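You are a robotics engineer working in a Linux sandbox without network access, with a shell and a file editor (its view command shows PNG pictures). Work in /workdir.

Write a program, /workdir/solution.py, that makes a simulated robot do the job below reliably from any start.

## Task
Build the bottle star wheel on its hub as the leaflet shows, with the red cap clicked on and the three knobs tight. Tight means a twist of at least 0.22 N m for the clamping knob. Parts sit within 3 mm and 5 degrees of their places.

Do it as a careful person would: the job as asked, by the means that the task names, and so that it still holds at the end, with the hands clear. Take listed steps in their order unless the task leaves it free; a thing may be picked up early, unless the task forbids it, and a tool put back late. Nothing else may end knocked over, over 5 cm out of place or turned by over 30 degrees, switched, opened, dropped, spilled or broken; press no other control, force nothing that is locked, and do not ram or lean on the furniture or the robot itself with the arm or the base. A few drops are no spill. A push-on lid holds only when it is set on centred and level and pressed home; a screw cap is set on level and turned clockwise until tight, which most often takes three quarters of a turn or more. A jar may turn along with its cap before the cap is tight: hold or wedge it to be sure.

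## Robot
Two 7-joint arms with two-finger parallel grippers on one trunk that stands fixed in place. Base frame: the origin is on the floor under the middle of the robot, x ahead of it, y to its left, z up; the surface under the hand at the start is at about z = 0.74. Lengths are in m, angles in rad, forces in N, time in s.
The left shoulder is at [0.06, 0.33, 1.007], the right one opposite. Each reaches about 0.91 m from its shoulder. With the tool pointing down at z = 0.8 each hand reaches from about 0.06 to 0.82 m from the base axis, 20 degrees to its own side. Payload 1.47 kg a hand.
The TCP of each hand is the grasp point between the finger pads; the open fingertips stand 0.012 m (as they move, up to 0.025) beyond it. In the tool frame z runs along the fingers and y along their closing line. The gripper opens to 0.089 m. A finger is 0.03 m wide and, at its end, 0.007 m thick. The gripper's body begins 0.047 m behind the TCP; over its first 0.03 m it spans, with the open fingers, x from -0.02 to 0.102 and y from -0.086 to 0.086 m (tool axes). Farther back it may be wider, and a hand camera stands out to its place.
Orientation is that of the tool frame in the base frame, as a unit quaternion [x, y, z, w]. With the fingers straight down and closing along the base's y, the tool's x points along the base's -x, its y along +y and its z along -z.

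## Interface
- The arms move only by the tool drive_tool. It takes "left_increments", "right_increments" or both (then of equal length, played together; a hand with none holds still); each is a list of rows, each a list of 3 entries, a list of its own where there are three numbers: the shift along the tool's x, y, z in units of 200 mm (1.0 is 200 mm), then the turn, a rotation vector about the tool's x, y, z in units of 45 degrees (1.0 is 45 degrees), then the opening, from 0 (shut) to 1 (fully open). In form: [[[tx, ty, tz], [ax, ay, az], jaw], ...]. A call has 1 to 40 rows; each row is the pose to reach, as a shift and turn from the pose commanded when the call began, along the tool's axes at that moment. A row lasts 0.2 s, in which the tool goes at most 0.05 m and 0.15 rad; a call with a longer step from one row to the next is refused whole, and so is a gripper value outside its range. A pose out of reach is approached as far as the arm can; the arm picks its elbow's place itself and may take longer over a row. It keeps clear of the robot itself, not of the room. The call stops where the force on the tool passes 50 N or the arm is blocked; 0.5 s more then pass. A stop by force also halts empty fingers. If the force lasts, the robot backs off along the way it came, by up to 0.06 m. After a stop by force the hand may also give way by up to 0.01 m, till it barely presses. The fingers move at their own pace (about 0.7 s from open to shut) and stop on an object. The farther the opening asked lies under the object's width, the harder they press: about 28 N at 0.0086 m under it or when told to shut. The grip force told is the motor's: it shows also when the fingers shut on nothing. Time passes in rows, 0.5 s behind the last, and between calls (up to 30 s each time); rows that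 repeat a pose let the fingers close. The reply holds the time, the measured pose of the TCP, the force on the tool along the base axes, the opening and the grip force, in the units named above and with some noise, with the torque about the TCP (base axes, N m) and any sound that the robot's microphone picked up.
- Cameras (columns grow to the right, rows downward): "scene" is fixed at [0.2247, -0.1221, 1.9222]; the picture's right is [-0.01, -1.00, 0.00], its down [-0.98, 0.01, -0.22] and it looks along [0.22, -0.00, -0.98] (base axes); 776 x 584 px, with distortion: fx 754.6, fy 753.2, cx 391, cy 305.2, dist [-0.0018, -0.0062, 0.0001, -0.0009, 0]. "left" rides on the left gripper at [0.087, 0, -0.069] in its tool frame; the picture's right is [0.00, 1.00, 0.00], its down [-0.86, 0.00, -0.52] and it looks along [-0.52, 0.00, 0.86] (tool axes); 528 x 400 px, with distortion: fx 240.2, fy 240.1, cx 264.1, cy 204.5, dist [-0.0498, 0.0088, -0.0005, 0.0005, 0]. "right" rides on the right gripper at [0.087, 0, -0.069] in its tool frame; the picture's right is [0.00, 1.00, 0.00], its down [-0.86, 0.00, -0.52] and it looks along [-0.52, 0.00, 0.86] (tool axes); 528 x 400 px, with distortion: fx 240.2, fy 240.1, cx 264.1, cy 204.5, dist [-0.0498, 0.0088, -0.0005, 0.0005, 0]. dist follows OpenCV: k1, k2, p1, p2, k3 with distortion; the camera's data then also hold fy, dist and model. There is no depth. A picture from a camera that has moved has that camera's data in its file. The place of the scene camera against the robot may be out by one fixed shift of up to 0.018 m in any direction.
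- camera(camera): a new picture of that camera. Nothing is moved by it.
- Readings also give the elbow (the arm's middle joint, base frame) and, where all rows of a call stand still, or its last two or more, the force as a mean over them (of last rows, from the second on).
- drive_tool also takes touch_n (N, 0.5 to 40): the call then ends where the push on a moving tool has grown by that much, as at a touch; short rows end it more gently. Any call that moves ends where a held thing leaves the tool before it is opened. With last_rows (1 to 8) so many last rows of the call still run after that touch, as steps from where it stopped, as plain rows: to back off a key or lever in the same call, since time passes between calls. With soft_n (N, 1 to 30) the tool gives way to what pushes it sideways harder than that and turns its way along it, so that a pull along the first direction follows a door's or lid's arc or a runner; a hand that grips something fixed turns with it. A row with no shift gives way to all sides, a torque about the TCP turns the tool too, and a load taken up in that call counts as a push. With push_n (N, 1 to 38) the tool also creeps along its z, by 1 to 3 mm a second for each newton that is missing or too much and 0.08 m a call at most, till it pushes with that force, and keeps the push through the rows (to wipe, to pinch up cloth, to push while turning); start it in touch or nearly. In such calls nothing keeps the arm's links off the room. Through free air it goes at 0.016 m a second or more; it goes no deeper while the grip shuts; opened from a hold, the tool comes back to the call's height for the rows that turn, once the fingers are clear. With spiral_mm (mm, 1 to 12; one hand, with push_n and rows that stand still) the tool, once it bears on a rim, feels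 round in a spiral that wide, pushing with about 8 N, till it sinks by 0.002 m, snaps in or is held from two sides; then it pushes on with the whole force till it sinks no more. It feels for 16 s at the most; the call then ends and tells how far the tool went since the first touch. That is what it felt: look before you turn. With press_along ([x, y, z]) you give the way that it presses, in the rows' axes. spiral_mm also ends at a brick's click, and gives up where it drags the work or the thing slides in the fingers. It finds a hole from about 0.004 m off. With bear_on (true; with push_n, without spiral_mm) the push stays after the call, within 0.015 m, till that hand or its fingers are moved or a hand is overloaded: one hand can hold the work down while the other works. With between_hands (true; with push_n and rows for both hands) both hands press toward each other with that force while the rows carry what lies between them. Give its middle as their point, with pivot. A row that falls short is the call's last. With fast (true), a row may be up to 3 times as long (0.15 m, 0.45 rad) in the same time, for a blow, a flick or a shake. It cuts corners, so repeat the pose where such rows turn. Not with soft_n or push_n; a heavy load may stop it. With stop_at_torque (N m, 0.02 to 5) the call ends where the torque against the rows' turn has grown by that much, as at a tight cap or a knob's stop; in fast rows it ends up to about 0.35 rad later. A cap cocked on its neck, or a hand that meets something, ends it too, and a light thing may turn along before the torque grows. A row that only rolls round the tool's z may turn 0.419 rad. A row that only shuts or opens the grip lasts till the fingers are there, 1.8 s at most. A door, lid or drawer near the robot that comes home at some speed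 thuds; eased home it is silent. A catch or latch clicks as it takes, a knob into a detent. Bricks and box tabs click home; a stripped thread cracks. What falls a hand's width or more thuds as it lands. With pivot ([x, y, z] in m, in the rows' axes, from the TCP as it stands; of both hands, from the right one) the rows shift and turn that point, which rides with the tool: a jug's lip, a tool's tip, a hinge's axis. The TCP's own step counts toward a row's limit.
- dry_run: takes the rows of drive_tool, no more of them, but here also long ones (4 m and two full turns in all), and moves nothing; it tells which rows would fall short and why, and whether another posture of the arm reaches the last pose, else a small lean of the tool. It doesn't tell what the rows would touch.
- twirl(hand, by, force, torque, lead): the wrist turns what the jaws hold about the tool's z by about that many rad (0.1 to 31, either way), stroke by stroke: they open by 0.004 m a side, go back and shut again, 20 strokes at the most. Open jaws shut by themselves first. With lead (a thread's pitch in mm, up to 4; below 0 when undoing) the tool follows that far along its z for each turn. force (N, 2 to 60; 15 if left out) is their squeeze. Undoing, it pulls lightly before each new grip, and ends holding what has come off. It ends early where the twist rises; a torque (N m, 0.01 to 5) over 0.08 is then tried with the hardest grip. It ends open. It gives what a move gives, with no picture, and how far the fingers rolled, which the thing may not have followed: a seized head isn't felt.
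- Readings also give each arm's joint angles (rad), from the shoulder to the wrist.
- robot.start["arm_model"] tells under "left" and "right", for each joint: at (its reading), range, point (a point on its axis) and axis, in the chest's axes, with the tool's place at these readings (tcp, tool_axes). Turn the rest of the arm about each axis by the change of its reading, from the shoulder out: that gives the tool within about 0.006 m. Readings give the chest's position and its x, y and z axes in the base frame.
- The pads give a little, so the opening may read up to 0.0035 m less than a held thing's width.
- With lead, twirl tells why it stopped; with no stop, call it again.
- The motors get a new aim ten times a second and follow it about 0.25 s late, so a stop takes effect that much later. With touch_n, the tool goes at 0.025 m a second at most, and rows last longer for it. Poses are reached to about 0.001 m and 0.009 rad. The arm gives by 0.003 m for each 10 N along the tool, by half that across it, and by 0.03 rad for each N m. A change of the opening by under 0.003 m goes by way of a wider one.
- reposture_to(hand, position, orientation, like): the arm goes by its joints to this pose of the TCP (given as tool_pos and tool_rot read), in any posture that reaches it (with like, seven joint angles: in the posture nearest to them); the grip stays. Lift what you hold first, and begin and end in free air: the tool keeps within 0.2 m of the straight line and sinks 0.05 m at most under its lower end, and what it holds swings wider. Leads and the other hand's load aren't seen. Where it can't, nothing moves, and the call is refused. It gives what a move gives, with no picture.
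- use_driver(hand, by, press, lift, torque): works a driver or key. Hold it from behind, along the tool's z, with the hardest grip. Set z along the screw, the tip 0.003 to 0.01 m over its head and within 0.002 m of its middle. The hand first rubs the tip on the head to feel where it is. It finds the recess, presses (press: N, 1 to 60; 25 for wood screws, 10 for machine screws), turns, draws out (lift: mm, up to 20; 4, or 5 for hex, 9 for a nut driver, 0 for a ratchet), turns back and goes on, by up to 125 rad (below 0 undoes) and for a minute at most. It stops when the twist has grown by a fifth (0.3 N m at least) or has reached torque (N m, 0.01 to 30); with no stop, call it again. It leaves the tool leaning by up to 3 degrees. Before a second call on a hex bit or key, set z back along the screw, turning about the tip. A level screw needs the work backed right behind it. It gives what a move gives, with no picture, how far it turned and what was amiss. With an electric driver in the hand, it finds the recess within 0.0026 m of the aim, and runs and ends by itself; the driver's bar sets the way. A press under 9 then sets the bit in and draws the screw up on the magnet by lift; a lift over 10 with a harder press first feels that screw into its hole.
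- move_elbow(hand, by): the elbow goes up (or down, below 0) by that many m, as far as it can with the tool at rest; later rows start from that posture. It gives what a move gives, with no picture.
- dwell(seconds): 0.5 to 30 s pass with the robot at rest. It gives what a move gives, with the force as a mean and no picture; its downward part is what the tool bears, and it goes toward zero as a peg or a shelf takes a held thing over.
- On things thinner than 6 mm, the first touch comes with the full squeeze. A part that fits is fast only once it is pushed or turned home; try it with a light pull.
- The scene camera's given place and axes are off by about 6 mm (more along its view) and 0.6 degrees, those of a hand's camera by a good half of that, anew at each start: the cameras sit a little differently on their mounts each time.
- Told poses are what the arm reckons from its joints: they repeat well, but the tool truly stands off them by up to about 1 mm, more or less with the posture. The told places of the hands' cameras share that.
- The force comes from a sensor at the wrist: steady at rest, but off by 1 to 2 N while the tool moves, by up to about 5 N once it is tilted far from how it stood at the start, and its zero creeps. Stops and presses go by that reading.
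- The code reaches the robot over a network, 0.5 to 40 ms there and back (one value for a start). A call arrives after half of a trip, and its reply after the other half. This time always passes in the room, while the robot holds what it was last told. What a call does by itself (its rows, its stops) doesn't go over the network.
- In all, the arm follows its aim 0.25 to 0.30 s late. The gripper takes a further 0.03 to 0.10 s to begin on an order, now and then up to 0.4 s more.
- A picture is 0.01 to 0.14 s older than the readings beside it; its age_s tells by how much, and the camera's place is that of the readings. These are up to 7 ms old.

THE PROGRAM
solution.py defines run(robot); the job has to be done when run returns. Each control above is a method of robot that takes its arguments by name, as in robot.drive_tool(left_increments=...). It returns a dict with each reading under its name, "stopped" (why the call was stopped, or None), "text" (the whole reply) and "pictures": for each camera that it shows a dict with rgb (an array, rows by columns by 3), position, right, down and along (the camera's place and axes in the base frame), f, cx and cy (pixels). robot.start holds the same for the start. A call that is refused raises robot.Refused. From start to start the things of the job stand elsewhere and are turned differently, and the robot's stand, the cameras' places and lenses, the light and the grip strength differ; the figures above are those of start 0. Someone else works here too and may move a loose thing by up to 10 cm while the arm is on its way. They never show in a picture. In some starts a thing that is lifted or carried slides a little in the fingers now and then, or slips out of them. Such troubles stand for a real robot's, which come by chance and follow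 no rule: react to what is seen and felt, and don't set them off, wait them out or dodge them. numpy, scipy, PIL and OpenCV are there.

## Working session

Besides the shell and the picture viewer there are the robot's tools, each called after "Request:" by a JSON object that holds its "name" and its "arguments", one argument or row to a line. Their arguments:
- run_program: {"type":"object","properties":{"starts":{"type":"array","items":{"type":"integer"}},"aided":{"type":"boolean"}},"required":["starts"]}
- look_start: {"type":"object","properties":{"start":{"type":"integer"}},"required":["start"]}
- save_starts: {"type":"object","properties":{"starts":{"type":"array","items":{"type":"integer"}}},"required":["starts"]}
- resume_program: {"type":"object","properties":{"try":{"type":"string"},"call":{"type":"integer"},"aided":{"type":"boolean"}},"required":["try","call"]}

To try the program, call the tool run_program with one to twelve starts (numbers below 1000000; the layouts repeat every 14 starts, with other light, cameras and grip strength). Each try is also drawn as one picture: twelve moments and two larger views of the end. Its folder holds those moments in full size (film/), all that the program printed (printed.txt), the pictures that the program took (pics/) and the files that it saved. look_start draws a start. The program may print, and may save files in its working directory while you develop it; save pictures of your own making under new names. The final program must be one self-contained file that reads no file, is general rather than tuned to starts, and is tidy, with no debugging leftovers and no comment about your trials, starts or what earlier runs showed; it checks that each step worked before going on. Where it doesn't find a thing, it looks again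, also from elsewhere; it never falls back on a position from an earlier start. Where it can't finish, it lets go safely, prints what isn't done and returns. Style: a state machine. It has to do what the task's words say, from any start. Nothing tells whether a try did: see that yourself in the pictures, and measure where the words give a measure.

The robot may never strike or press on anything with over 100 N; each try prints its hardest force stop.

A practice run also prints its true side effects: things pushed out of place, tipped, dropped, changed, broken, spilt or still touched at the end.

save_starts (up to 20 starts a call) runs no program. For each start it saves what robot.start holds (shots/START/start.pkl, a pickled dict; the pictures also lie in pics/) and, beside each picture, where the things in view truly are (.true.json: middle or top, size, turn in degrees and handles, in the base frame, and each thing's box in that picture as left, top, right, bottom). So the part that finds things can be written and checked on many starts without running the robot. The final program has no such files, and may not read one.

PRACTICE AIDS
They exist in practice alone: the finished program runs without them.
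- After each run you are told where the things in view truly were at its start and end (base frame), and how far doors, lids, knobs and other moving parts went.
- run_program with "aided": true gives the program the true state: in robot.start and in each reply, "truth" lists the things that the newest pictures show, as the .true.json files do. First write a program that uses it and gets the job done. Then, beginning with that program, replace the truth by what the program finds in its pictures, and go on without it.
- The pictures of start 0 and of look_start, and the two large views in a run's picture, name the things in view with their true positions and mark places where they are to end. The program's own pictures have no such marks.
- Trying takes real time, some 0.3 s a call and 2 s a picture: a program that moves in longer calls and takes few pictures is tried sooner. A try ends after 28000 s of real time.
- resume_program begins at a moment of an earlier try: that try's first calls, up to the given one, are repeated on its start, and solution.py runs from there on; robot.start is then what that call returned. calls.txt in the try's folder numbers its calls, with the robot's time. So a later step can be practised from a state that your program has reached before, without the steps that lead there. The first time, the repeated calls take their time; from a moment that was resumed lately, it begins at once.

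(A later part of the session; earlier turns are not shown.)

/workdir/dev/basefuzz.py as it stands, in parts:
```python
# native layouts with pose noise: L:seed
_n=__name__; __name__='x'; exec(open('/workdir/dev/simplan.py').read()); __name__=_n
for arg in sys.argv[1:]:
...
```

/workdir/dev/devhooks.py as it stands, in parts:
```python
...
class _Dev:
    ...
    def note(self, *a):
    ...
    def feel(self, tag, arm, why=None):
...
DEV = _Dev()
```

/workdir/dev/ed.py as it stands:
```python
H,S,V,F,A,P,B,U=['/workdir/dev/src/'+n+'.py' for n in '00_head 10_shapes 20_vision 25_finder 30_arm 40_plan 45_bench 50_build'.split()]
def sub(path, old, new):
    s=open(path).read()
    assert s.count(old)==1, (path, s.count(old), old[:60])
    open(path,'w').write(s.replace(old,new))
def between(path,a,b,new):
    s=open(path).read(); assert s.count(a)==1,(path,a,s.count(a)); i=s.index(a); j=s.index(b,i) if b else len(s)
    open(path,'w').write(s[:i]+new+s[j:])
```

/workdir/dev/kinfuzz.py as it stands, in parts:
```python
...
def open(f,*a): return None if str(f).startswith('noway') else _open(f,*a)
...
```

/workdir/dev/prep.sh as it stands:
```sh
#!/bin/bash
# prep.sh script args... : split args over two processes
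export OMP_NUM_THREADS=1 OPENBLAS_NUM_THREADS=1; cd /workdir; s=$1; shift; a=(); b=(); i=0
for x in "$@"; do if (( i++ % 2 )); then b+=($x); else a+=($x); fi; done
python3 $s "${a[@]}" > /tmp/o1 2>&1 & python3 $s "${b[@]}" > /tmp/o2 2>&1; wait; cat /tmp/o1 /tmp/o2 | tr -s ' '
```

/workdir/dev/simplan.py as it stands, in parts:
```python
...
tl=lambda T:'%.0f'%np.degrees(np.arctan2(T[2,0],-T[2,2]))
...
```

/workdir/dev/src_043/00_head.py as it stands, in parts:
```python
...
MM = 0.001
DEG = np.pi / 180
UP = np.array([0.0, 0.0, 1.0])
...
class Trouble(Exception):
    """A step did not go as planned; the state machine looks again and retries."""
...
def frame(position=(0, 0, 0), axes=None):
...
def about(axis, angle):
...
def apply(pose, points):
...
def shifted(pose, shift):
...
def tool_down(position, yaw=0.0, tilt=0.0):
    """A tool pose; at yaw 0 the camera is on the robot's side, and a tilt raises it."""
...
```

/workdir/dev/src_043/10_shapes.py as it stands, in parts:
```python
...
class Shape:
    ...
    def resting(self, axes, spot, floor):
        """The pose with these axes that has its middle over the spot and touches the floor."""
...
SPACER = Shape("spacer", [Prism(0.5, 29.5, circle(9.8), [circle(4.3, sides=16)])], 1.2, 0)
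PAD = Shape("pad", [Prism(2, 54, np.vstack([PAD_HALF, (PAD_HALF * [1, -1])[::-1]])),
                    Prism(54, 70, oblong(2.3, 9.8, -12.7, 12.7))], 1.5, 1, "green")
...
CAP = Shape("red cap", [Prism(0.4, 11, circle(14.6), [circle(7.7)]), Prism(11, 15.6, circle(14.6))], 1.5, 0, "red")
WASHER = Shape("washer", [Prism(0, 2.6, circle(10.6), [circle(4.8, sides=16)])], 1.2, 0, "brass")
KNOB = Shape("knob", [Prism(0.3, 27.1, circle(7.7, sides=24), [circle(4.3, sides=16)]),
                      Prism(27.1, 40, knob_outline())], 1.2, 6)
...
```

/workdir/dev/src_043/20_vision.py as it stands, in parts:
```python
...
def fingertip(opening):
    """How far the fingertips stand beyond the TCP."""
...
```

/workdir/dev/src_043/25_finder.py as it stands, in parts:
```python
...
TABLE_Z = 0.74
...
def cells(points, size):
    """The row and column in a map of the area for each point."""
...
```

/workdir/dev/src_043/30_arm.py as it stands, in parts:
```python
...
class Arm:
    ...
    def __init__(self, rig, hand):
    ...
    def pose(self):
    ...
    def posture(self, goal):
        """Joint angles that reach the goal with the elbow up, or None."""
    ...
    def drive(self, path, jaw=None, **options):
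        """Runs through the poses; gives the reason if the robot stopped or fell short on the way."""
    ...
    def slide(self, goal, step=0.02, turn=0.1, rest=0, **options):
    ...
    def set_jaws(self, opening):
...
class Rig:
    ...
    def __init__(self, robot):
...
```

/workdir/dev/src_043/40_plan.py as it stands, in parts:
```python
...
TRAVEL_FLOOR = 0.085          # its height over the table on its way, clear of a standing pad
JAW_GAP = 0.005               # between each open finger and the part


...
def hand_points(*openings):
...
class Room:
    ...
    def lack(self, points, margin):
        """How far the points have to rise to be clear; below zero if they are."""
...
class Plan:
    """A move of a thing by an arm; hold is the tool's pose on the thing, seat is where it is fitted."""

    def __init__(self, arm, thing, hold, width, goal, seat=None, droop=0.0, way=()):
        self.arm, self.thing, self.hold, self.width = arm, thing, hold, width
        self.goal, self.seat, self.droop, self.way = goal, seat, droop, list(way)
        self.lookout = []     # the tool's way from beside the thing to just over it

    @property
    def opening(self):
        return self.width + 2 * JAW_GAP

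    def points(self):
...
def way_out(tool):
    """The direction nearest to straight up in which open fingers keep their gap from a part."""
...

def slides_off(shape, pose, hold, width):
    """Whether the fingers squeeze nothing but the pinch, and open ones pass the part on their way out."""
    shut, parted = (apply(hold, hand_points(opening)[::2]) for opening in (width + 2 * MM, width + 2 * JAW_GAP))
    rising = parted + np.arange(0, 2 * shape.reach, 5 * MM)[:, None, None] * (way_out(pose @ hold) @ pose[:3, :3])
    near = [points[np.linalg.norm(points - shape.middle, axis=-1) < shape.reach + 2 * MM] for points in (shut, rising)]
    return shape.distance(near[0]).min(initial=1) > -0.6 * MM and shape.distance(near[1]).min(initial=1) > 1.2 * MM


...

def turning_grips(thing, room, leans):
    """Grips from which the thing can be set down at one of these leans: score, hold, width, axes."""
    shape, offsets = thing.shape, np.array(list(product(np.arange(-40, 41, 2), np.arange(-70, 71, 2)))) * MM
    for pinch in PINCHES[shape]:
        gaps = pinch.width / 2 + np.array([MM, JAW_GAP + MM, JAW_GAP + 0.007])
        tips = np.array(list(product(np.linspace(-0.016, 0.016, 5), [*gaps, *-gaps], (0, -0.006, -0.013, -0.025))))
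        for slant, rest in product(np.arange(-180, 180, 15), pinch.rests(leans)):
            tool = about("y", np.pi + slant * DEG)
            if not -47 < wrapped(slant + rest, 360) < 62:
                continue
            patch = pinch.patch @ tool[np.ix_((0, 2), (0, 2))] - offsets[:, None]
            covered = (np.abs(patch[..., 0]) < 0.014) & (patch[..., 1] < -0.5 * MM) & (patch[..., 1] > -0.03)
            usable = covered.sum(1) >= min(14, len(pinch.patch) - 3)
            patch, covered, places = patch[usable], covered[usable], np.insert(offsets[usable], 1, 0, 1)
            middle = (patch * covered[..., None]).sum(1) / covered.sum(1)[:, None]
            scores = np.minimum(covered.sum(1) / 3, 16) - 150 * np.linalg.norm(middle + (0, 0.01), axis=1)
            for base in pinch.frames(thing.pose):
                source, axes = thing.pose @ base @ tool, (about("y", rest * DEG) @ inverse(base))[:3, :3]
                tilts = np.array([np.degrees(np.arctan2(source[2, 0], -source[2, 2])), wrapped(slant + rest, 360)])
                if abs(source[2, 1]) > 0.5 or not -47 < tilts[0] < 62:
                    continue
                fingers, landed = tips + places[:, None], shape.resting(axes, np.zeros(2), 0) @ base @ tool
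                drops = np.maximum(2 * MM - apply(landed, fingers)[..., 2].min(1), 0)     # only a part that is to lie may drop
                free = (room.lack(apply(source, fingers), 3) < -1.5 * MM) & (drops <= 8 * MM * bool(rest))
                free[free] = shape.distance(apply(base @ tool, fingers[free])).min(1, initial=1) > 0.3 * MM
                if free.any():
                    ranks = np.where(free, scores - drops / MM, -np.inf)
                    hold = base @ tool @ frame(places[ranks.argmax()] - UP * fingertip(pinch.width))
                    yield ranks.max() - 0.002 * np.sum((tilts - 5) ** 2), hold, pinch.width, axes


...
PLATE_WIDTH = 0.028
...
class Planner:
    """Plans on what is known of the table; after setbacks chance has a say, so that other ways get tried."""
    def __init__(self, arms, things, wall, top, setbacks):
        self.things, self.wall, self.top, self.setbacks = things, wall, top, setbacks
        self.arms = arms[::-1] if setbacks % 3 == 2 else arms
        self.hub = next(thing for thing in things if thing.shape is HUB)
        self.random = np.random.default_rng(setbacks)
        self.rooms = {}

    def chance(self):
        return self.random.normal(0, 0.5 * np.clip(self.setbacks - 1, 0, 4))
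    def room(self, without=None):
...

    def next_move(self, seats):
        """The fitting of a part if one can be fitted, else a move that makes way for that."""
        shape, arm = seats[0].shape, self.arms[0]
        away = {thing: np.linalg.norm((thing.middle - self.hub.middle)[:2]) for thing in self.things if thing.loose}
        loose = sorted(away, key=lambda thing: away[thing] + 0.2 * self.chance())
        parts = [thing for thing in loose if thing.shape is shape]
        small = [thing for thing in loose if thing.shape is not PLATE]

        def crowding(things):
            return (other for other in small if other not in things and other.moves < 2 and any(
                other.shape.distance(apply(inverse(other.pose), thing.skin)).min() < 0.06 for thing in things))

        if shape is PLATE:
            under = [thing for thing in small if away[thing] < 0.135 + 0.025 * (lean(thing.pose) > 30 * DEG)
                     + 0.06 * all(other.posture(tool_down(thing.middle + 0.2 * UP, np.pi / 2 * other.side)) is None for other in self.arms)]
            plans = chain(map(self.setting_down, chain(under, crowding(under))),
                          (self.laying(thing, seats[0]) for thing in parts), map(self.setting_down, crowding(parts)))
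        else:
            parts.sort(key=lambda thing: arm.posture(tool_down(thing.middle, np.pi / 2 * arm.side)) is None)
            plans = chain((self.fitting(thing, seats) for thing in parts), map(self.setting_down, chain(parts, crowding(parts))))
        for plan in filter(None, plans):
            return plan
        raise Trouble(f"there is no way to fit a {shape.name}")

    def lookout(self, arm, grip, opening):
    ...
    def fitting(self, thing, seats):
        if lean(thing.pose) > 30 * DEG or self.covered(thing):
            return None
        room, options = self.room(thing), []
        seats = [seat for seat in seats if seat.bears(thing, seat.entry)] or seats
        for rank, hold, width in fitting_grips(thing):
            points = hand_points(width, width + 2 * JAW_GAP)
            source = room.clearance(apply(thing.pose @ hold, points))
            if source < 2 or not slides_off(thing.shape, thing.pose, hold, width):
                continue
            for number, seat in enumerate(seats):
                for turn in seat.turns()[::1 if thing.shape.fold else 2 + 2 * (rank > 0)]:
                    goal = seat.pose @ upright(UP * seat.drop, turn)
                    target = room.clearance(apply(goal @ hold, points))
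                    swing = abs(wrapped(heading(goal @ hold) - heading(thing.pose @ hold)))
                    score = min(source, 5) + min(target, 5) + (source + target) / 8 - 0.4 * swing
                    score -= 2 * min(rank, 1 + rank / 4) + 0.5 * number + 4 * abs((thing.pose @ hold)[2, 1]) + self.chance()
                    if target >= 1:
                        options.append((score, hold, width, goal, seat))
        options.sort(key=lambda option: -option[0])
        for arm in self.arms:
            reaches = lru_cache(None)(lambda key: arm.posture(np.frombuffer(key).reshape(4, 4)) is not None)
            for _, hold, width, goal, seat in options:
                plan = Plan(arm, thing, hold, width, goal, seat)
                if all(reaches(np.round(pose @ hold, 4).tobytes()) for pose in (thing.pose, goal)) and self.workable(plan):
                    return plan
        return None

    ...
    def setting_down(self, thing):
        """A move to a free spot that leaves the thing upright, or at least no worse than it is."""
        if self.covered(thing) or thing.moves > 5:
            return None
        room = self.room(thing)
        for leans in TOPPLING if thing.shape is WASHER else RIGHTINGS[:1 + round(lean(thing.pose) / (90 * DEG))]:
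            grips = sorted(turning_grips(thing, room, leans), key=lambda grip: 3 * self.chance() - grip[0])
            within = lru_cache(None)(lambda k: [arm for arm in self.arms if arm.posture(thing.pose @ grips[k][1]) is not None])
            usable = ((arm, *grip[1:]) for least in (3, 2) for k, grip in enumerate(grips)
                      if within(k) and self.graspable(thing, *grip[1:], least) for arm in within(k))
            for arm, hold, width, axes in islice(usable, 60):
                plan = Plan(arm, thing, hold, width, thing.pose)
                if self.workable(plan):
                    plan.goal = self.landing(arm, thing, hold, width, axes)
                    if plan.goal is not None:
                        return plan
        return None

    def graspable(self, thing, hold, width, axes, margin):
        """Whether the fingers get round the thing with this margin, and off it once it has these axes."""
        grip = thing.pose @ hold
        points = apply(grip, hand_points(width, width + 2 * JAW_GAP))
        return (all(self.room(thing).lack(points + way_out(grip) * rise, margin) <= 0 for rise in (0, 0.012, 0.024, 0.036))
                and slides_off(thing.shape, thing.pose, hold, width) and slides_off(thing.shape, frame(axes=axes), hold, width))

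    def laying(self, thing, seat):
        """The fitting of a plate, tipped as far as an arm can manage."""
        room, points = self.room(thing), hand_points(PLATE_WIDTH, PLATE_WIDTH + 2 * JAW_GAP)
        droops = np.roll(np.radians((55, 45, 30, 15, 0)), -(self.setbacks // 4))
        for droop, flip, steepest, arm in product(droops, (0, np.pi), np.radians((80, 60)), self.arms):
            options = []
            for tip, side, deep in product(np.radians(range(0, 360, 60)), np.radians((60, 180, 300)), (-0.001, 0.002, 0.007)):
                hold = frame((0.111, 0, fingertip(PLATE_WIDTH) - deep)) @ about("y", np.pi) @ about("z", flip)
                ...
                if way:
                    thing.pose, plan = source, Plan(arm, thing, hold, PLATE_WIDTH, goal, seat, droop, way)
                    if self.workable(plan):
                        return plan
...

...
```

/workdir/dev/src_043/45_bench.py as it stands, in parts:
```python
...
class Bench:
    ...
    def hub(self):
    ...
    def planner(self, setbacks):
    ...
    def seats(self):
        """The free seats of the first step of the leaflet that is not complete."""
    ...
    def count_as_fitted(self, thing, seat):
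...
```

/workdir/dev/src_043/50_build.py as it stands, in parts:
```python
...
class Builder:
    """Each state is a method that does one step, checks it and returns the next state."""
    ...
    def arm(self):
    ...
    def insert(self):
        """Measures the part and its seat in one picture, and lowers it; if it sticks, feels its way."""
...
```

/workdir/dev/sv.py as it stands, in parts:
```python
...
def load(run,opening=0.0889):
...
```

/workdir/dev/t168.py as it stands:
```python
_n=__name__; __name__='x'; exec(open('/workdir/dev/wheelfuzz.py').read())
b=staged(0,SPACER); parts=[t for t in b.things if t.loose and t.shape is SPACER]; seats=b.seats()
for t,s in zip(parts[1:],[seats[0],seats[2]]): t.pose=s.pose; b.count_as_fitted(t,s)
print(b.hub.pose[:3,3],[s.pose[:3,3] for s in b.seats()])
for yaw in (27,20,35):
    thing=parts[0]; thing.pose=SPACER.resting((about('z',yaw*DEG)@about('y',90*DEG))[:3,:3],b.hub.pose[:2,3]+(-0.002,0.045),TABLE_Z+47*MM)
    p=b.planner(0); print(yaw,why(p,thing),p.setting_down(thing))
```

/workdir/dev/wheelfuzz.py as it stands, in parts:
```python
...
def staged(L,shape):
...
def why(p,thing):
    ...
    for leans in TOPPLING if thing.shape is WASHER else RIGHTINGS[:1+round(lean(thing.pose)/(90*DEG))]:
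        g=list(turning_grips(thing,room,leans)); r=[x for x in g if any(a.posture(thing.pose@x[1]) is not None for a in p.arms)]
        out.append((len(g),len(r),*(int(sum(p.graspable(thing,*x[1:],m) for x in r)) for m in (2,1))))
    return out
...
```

```bash
cd /workdir && python3 - <<'EOF'
exec(open('dev/ed.py').read())
sub(P, "JAW_GAP = 0.005               # between each open finger and the part", "JAW_GAP = 0.005               # between each open finger and the part\nLEEWAYS = [(JAW_GAP, 2), (0.0025, 1)]     # that gap and the least margin: as a rule, and in a tight spot")
sub(P, """    def __init__(self, arm, thing, hold, width, goal, seat=None, droop=0.0, way=()):
        self.arm, self.thing, self.hold, self.width = arm, thing, hold, width
        self.goal, self.seat, self.droop, self.way = goal, seat, droop, list(way)
        self.lookout = []     # the tool's way from beside the thing to just over it

    @property
    def opening(self):
        return self.width + 2 * JAW_GAP
""", """    def __init__(self, arm, thing, hold, width, gap, goal, seat=None, droop=0.0, way=()):
        self.arm, self.thing, self.hold, self.width, self.opening = arm, thing, hold, width, width + 2 * gap
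        self.goal, self.seat, self.droop, self.way = goal, seat, droop, list(way)
        self.lookout = []     # the tool's way from beside the thing to just over it
""")
sub(P, "def slides_off(shape, pose, hold, width):", "def slides_off(shape, pose, hold, width, gap=JAW_GAP):")
sub(P, "(width + 2 * MM, width + 2 * JAW_GAP))", "(width + 2 * MM, width + 2 * gap))")
sub(P, "def turning_grips(thing, room, leans):", "def turning_grips(thing, room, leans, gap=JAW_GAP, margin=2):")
sub(P, "np.array([MM, JAW_GAP + MM, JAW_GAP + 0.007])", "np.array([MM, gap + MM, gap + 0.007])")
sub(P, "(0, -0.006, -0.013, -0.025))))\n", "(0, -0.006, -0.013, -0.025))))\n        knuckles = hand_points(pinch.width + 2 * gap)[::5] - UP * fingertip(pinch.width)\n        knuckles = knuckles[np.abs(knuckles[:, 2] + 0.05) < 0.03]\n")
sub(P, "free = (room.lack(apply(source, fingers), 3) < -1.5 * MM)", "free = (room.lack(apply(source, fingers), margin + 1) < -1.5 * MM)")
sub(P, "                if free.any():\n", "                if gap < JAW_GAP and free.any():\n                    free[free] = room.lack(apply(source, knuckles + places[free, None]), margin + 1) <= 0\n                if free.any():\n")
sub(P, "        self.rooms = {}\n", "        self.rooms = {}\n        self.gap, self.margin = LEEWAYS[0]\n")
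sub(P, '''    def next_move(self, seats):
        """The fitting of a part if one can be fitted, else a move that makes way for that."""
''', '''    def next_move(self, seats):
        for self.gap, self.margin in LEEWAYS:
            for plan in filter(None, self.moves(seats)):
                return plan
        raise Trouble(f"there is no way to fit a {seats[0].shape.name}")

    def moves(self, seats):
        """The fitting of a part if one can be fitted, else the moves that make way for that."""
''')
sub(P, """            plans = chain(map(self.setting_down, chain(under, crowding(under))),
                          (self.laying(thing, seats[0]) for thing in parts), map(self.setting_down, crowding(parts)))
        else:
            parts.sort(key=lambda thing: arm.posture(tool_down(thing.middle, np.pi / 2 * arm.side)) is None)
            plans = chain((self.fitting(thing, seats) for thing in parts), map(self.setting_down, chain(parts, crowding(parts))))
        for plan in filter(None, plans):
            return plan
        raise Trouble(f"there is no way to fit a {shape.name}")
""", """            return chain(map(self.setting_down, chain(under, crowding(under))),
                         (self.laying(thing, seats[0]) for thing in parts), map(self.setting_down, crowding(parts)))
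        parts.sort(key=lambda thing: arm.posture(tool_down(thing.middle, np.pi / 2 * arm.side)) is None)
        return chain((self.fitting(thing, seats) for thing in parts), map(self.setting_down, chain(parts, crowding(parts))))
""")
sub(P, "points = hand_points(width, width + 2 * JAW_GAP)\n            source", "points = hand_points(width, width + 2 * self.gap)\n            source")
sub(P, "if source < 2 or not slides_off(thing.shape, thing.pose, hold, width):", "if source < self.margin or not slides_off(thing.shape, thing.pose, hold, width, self.gap):")
sub(P, "plan = Plan(arm, thing, hold, width, goal, seat)", "plan = Plan(arm, thing, hold, width, self.gap, goal, seat)")
sub(P, "sorted(turning_grips(thing, room, leans), key", "sorted(turning_grips(thing, room, leans, self.gap, self.margin), key")
sub(P, "for least in (3, 2) for k", "for least in (self.margin + 1, self.margin) for k")
sub(P, "plan = Plan(arm, thing, hold, width, thing.pose)", "plan = Plan(arm, thing, hold, width, self.gap, thing.pose)")
sub(P, "points = apply(grip, hand_points(width, width + 2 * JAW_GAP))", "points = apply(grip, hand_points(width, width + 2 * self.gap))")
sub(P, "and slides_off(thing.shape, thing.pose, hold, width) and slides_off(thing.shape, frame(axes=axes), hold, width))", "and all(slides_off(thing.shape, pose, hold, width, self.gap) for pose in (thing.pose, frame(axes=axes))))")
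sub(P, "Plan(arm, thing, hold, PLATE_WIDTH, goal, seat, droop, way)", "Plan(arm, thing, hold, PLATE_WIDTH, JAW_GAP, goal, seat, droop, way)")
s=open('dev/wheelfuzz.py').read()
s=s.replace("turning_grips(thing,room,leans))","turning_grips(thing,room,leans,p.gap,p.margin))")
open('dev/wheelfuzz.py','w').write(s)
EOF
cat dev/ld.py | head; python3 dev/t168.py; time timeout 550 dev/prep.sh dev/wheelfuzz.py 0:spacer:16 5:spacer:16 0:washer:16 5:pad:12 0:knob:16  5:washer:16 11:spacer:40 5:knob:16 12:spacer:40
```

```text
import glob,pickle,sys,time,json
for _f in sorted(glob.glob("/workdir/dev/src/*.py"))+["/workdir/dev/devhooks.py"]: exec(compile(open(_f).read(),_f,'exec'))
sys.path.insert(0,'/workdir/dev')
from mont import mont
np.set_printoptions(precision=2,suppress=True,linewidth=180)
def overlay(view,items,zoom=4,half=60,others=(),centre=None,flip=False):
    c=view.project(apply(items[0][1],items[0][0].middle)) if centre is None else np.array(centre)
    x0,y0=np.round(c-half).astype(int)
    im=cv2.warpAffine(view.rgb,np.array([[zoom,0,-x0*zoom],[0,zoom,-y0*zoom]],float),(int(2*half*zoom),int(2*half*zoom)),flags=cv2.INTER_CUBIC)
    for sh,T in items:
[ 0.53 -0.15  0.74] [array([ 0.51, -0.11,  0.79])]
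27 [(6, 3, 1, 1), (18, 15, 4, 4)] <x.Plan object at 0x7ff211929a90>
20 [(4, 1, 0, 0), (16, 13, 0, 0)] None
35 [(4, 3, 1, 1), (16, 15, 4, 4)] <x.Plan object at 0x7ff20f760cd0>
0:spacer:16 16 of 16
 0:washer:16 1 FAIL [-28. -12. 96.] [52. 0.] [(0, 0, 0, 0)] 2s
 0:washer:16 12 FAIL [-48. -23. 96.] [-18. 0.] [(0, 0, 0, 0)] 2s
0:washer:16 14 of 16
 0:knob:16 5 FAIL [-40. -10. 109.] [-125. 74.] [(0, 0, 0, 0), (0, 0, 0, 0)] 2s
0:knob:16 15 of 16
 11:spacer:40 5 FAIL [ 5. 30. 57.] [116. 90.] [(0, 0, 0, 0), (0, 0, 0, 0)] 1s
11:spacer:40 39 of 40
 12:spacer:40 6 FAIL [ 9. 52. 57.] [109. 90.] [(4, 4, 0, 0), (27, 20, 0, 0)] 2s
 12:spacer:40 25 FAIL [ 25. -18. 57.] [166. 90.] [(0, 0, 0, 0), (0, 0, 0, 0)] 2s
12:spacer:40 38 of 40
 5:spacer:16 9 FAIL [-32. -17. 57.] [-135. 90.] [(0, 0, 0, 0), (0, 0, 0, 0)] 1s
5:spacer:16 15 of 16
5:pad:12 12 of 12
 5:washer:16 2 FAIL [-50. -31. 96.] [-83. 0.] [(0, 0, 0, 0)] 2s
 5:washer:16 3 FAIL [-32. -12. 96.] [47. 0.] [(0, 0, 0, 0)] 2s
 5:washer:16 9 FAIL [-32. -17. 96.] [-117. 0.] [(0, 0, 0, 0)] 2s
 5:washer:16 14 FAIL [ 6. 30. 96.] [-82. 0.] [(0, 0, 0, 0)] 2s
5:washer:16 12 of 16
 5:knob:16 2 FAIL [ 35. -32. 109.] [166. 74.] [(0, 0, 0, 0), (0, 0, 0, 0)] 2s
 5:knob:16 12 FAIL [ 40. 21. 109.] [165. 74.] [(0, 0, 0, 0), (0, 0, 0, 0)] 2s
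5:knob:16 14 of 16
real	1m43.083s
user	2m38.722s
sys	0m0.849s
```

```bash
cd /workdir && time NEAR=1 timeout 550 dev/prep.sh dev/wheelfuzz.py 0:spacer:20 0:pad:20 5:cap:20 5:washer:20 8:knob:20 8:spacer:20
```

```text
 0:spacer:20 5 FAIL [-22. 93. 10.] [-174. 90.] [(0, 0, 0, 0), (0, 0, 0, 0)] 2s
0:spacer:20 19 of 20
 5:cap:20 0 FAIL [-23. -96. 8.] [ 2. 180.] [(0, 0, 0, 0), (0, 0, 0, 0), (0, 0, 0, 0)] 6s
 5:cap:20 10 FAIL [ -4. -96. 8.] [5. 0.] [(0, 0, 0, 0)] 5s
5:cap:20 18 of 20
8:knob:20 20 of 20
 0:pad:20 2 FAIL [ -13. -108. 13.] [123. 90.] [(0, 0, 0, 0), (7, 0, 0, 0)] 9s
 0:pad:20 5 FAIL [155. 2. 13.] [108. 90.] [(4, 0, 0, 0), (12, 3, 0, 0)] 3s
 0:pad:20 11 FAIL [ -60. -101. 13.] [95. 90.] [(3, 0, 0, 0), (3, 0, 0, 0)] 10s
 0:pad:20 13 FAIL [163. 86. 13.] [ 4. 90.] [(4, 4, 0, 0), (10, 10, 0, 0)] 8s
 0:pad:20 18 FAIL [144. -25. 13.] [120. 90.] [(4, 0, 0, 0), (8, 2, 0, 0)] 3s
 0:pad:20 19 FAIL [160. -89. 13.] [104. 90.] [(7, 0, 0, 0), (20, 3, 0, 0)] 4s
0:pad:20 14 of 20
 5:washer:20 0 FAIL [107. 14. 1.] [128. 0.] [(0, 0, 0, 0)] 3s
 5:washer:20 2 FAIL [ 60. 103. 1.] [-83. 0.] [(0, 0, 0, 0)] 3s
 5:washer:20 7 FAIL [87. 32. 1.] [-158. 0.] [(0, 0, 0, 0)] 2s
 5:washer:20 8 FAIL [ 83. -83. 1.] [125. 0.] [(0, 0, 0, 0)] 3s
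 5:washer:20 18 FAIL [-64. 90. 1.] [137. 0.] [(0, 0, 0, 0)] 3s
5:washer:20 15 of 20
 8:spacer:20 12 FAIL [ 55. -91. 15.] [-42. 0.] [(0, 0, 0, 0)] 3s
8:spacer:20 19 of 20
real	1m47.457s
user	3m7.745s
sys	0m0.529s
```

```bash
cd /workdir && cat > dev/t168.py <<'EOF'
_m=__name__; __name__='x'; exec(open('/workdir/dev/wheelfuzz.py').read())
b=staged(0,SPACER); parts=[t for t in b.things if t.loose and t.shape is SPACER]; seats=b.seats()
for t,s in zip(parts[1:],[seats[0],seats[2]]): t.pose=s.pose; b.count_as_fitted(t,s)
for xy,yaw in (((-2,45),20),((9,52),109),((5,30),116),((25,-18),166)):
    thing=parts[0]; thing.pose=SPACER.resting((about('z',yaw*DEG)@about('y',90*DEG))[:3,:3],b.hub.pose[:2,3]+np.array(xy)*MM,TABLE_Z+47*MM)
    p=b.planner(0); p.gap,p.margin=LEEWAYS[1]; print(xy,yaw,why(p,thing),p.setting_down(thing)); room=p.room(thing)
    for sc,hold,w,axes in list(turning_grips(thing,room,(90,-90),p.gap,p.margin))[:12]:
        grip=thing.pose@hold; hp=hand_points(w,w+2*p.gap); pts=apply(grip,hp); l=TABLE_Z+MM*room.grown[1][cells(pts,MM)]-pts[:,2]
        print('  %.1f w%.0f tilt %s side %.2f'%(sc,w/MM,tl(grip),grip[2,1]),'lack %.1f'%(l.max()*1e3),((hp[l.argmax()]-UP*fingertip(w))*1e3).round(),[round(room.lack(pts+way_out(grip)*r,1)*1e3,1) for r in (.012,.024,.036)],[slides_off(SPACER,q,hold,w,p.gap) for q in (thing.pose,frame(axes=axes))])
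EOF
python3 dev/t168.py | sed 's/np.float64//g; s/np.True_/T/g; s/np.False_/F/g'
```

```text
(-2, 45) 20 [(4, 1, 1, 1), (16, 13, 9, 10)] <x.Plan object at 0x7fd479785a90>
  -0.8 w20 tilt -45 side -0.00 lack 17.0 [-14. -37. -44.] [(5.0), (-7.0), (-19.0)] [T, T]
  2.3 w20 tilt -15 side -0.26 lack -2.8 [16. 14.  0.] [(-12.9), (-24.5), (-36.1)] [T, T]
  14.7 w20 tilt -0 side -0.26 lack -1.8 [-16.  20.  -0.] [(-13.4), (-25.0), (-36.5)] [T, T]
  12.6 w20 tilt -0 side -0.00 lack -2.6 [ 26. -45. -71.] [(-14.6), (-26.6), (-38.6)] [T, T]
  14.5 w20 tilt 15 side -0.00 lack -1.9 [-16.  10.   0.] [(-13.9), (-25.9), (-37.9)] [T, T]
  9.0 w20 tilt 30 side -0.00 lack -1.8 [-16.  10.   0.] [(-13.8), (-25.8), (-37.8)] [T, T]
  2.8 w20 tilt 45 side -0.00 lack 31.5 [ -50.  -50. -280.] [(19.5), (7.5), (-4.5)] [T, T]
  -1.9 w20 tilt 60 side -0.00 lack 117.4 [ -50.  -50. -235.] [(105.4), (93.4), (81.4)] [T, T]
  -0.8 w20 tilt -45 side 0.00 lack 31.5 [  50.   36. -280.] [(19.5), (7.5), (-4.5)] [T, T]
  6.6 w20 tilt -30 side 0.00 lack -1.8 [16. 10.  0.] [(-13.8), (-25.8), (-37.8)] [T, T]
  13.3 w20 tilt -15 side 0.00 lack -1.9 [16. 10.  0.] [(-13.9), (-25.9), (-37.9)] [T, T]
  15.1 w20 tilt -0 side 0.00 lack 15.4 [-14.  34. -44.] [(3.4), (-8.6), (-20.6)] [T, T]
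(9, 52) 109 [(4, 4, 4, 4), (29, 26, 11, 15)] <x.Plan object at 0x7fd4794eca50>
  -2.1 w20 tilt -30 side -0.00 lack 9.1 [ 26.  22. -71.] [(-2.9), (-14.9), (-26.9)] [T, T]
  5.5 w20 tilt -15 side -0.00 lack 12.7 [  7.  34. -44.] [(0.7), (-11.3), (-23.3)] [T, T]
  1.2 w20 tilt -15 side 0.26 lack -1.7 [ 16. -20.  -0.] [(-13.3), (-24.9), (-36.5)] [T, T]
  7.1 w20 tilt -0 side -0.26 lack -1.8 [-12.  20.  -0.] [(-13.4), (-25.0), (-36.5)] [T, T]
  14.7 w20 tilt -0 side -0.00 lack 12.4 [  7.  34. -44.] [(0.4), (-11.6), (-23.6)] [T, T]
  14.7 w20 tilt -0 side 0.26 lack -1.8 [-16. -20.  -0.] [(-13.4), (-25.0), (-36.5)] [T, T]
  14.5 w20 tilt 15 side -0.00 lack -1.9 [-16.  10.   0.] [(-13.9), (-25.9), (-37.9)] [T, T]
  9.0 w20 tilt 30 side -0.00 lack -1.8 [-16.  14.   0.] [(-13.8), (-25.8), (-37.8)] [T, T]
  2.8 w20 tilt 45 side -0.00 lack -1.9 [-16.  10.   0.] [(-13.9), (-25.9), (-37.9)] [T, T]
  -1.9 w20 tilt 60 side -0.00 lack -2.0 [-16.  10.   0.] [(-14.0), (-26.0), (-38.0)] [T, T]
  -0.8 w20 tilt -45 side 0.00 lack -1.9 [16. 10.  0.] [(-13.9), (-25.9), (-37.9)] [T, T]
  6.6 w20 tilt -30 side 0.00 lack -1.8 [16. 10.  0.] [(-13.8), (-25.8), (-37.8)] [T, T]
(5, 30) 116 [(0, 0, 0, 0), (0, 0, 0, 0)] None
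(25, -18) 166 [(0, 0, 0, 0), (0, 0, 0, 0)] None
```

```bash
cd /workdir; sed -i "s/^_n=__name__; __name__='x'; exec(open('\/workdir\/dev\/simplan.py').read()); __name__=_n/_m=__name__; __name__='x'; exec(open('\/workdir\/dev\/simplan.py').read()); __name__=_m/" dev/basefuzz.py; A="0:1 1:1 2:1 3:1 4:1 5:1 6:1 7:1 8:1 9:1 10:1 11:1 12:1 13:1"; timeout 280 dev/prep.sh dev/basefuzz.py $A | sort -n > /tmp/before; python3 - <<'EOF'
exec(open('dev/ed.py').read())
sub(P, "hand_points(pinch.width + 2 * gap)[::5] - UP * fingertip(pinch.width)\n        knuckles = knuckles[np.abs(knuckles[:, 2] + 0.05) < 0.03]", "hand_points(pinch.width + 2 * gap)[::3] - UP * fingertip(pinch.width)\n        knuckles = knuckles[np.abs(knuckles[:, 2] + 0.06) < 0.02]")
sub(P, "                if gap < JAW_GAP and free.any():\n                    free[free] = room.lack(apply(source, knuckles + places[free, None]), margin + 1) <= 0\n", "                free[free] = room.lack(apply(source, knuckles + places[free, None]), margin + 1) <= 0\n")
EOF
timeout 280 dev/prep.sh dev/basefuzz.py $A | sort -n > /tmp/after; paste -d'\n' /tmp/before /tmp/after
```

```text
0:1 26 sp>0 plD55 plD55 pa>0 pa>0 ca>0 kn>0 kn>90 kn>0 20s
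0:1 26 sp>0 plD55 plD55 pa>0 pa>0 ca>0 kn>0 kn>90 kn>0 19s
1:1 23 sp>0 kn>0 plD55 plD55 pa>0 pa>0 18s
1:1 23 sp>0 kn>0 plD55 plD55 pa>0 pa>0 17s
2:1 22 pa>0 kn>0 plD55 plD55 pa>0 19s
2:1 22 pa>0 kn>0 plD55 plD55 pa>0 19s
3:1 25 sp>0 sp>0 kn>0 pa>0 plD55 plD55 pa>0 pa>0 21s
3:1 25 sp>0 sp>0 kn>0 pa>0 plD55 plD55 pa>0 pa>0 22s
4:1 23 kn>0 sp>0 plD55 plD55 pa>0 pa>0 18s
4:1 23 kn>0 sp>0 plD55 plD55 pa>0 pa>0 19s
5:1 23 kn>90 plD55 plD55 pa>0 kn>90 kn>0 17s
5:1 23 kn>90 plD55 plD55 pa>0 kn>90 kn>0 17s
6:1 27 kn>0 kn>0 plD55 sp>0 sp>90 sp>0 plD55 pa>0 pa>0 pa>0 26s
6:1 27 kn>0 kn>0 plD55 sp>0 sp>90 sp>0 plD55 pa>0 pa>0 pa>0 26s
7:1 23 sp>0 kn>90 plD55 plD55 pa>0 kn>0 18s
7:1 23 sp>0 kn>90 plD55 plD55 pa>0 kn>0 17s
8:1 23 kn>0 sp>0 plD0 plD55 pa>0 pa>0 38s
8:1 23 kn>0 sp>0 plD0 plD55 pa>0 pa>0 36s
9:1 22 kn>0 kn>0 pa>0 plD55 plD55 19s
9:1 22 kn>0 kn>0 pa>0 plD55 plD55 19s
10:1 28 sp>0 ca>0 kn>90 sp>0 plD55 plD55 kn>0 kn>90 kn>0 kn>90 kn>0 23s
10:1 28 sp>0 ca>0 kn>90 sp>0 plD55 plD55 kn>0 kn>90 kn>0 kn>90 kn>0 23s
11:1 25 kn>0 pa>0 plD55 sp>0 plD55 pa>0 pa>0 kn>0 24s
11:1 25 kn>0 pa>0 plD55 sp>0 plD55 pa>0 pa>0 kn>0 25s
12:1 28 pa>0 pa>0 plD0 sp>0 sp>0 pa>0 pa>0 sp>0 plD55 pa>0 pa>0 39s
12:1 28 pa>0 pa>0 plD0 sp>0 sp>0 pa>0 pa>0 sp>0 plD55 pa>0 pa>0 41s
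13:1 25 sp>0 sp>0 plD15 plD55 pa>90 pa>0 pa>0 pa>0 33s
13:1 25 sp>0 sp>0 plD15 plD55 pa>90 pa>0 pa>0 pa>0 32s
```

```bash
cd /workdir && cat dev/x_drop.py | head -30; cat > dev/x_drop2.py <<'EOF'
# each kind of small part is once let fall beside its seat
def run(robot):
    b = Builder(robot); rng = np.random.default_rng(int(abs(robot.start["right_tool_pos"][0]) * 1e6 + abs(robot.start["left_tool_pos"][1]) * 1e4))
    todo = {SPACER: 2, WASHER: 2, KNOB: 1, CAP: 1, PAD: 1}; insert = Builder.insert
    def dropping(self):
        shape = self.load.shape
        if todo.get(shape) and (shape is not PAD or len(self.bench.fitted) == 10):
            todo[shape] -= 1; a = rng.uniform(0, 6.3)
            self.arm.slide(shifted(self.arm.aim, np.r_[np.cos(a), np.sin(a), 0] * rng.uniform(0.006, 0.022)), 0.01, rest=1)
            self.arm.set_jaws(self.plan.width + 0.012); self.arm.drive([self.arm.aim] * 3); self.arm.set_jaws(0)
            DEV.feel("DROP " + shape.name, self.arm); print("DROP", shape.name)
        return insert(self)
    dropping.__name__ = "insert"; Builder.insert = dropping
    plan = Planner.next_move
    def noted(self, seats):
        move = plan(self, seats)
        if self.gap < JAW_GAP: DEV.note("TIGHT"); print("TIGHT", move.thing.shape.name)
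        return move
    Planner.next_move = noted
    b.run(b.survey)
EOF
TROUBLES=4 SURVEYS=8 dev/mk.sh 18 '' dev/x_drop2.py
```

```text
# experiment: let go of parts in mid-carry to practise the recovery
class X: b=None; rows=None; todo=None; state=''; last=None
_drive=Arm.drive
def _dropping(self,path,jaw=None,**options):
    b=X.b
    if b.load is None: X.last=None
    elif X.state in ('lift','align','set_down','tip_plate','level_plate') and 'touch_n' not in options:
        if X.last is not b.load:
            X.last=b.load; X.rows=int(X.rng.integers(3,30 if b.load.shape is PLATE else 18)) if b.load.shape in X.todo else None
        if X.rows is not None:
            if X.rows<len(path):
                _drive(self,path[:max(1,X.rows)],jaw,**options); X.rows=None; X.todo.remove(b.load.shape)
                DEV.feel('DROP '+b.load.shape.name+' in '+X.state,self)
                _drive(self,[self.aim]*2,self.opening+0.012); _drive(self,[self.aim],0)
                return 'the held thing left the tool'
            X.rows-=len(path)
    return _drive(self,path,jaw,**options)
Arm.drive=_dropping
_note=DEV.note
def _noting(*a):
    if a[0]=='==': X.state=a[1]
    _note(*a)
DEV.note=_noting
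def run(robot):
    b=X.b=DEV.restore(robot,BLOB) if BLOB else Builder(robot)
    X.rng=np.random.default_rng(SEED+int(abs(sum(robot.start['right_joint angles'])+sum(robot.start['left_tool_pos']))*1e4))
    X.todo=[s for s,p in CHANCES if X.rng.random()<p]; DEV.note('TODO',[s.name for s in X.todo])
    try: b.run(b.choose if BLOB else b.survey)
    except Exception:
        DEV.note("CRASH", _tb.format_exc()); print("CRASH", _tb.format_exc()[-600:])
built 2412
```

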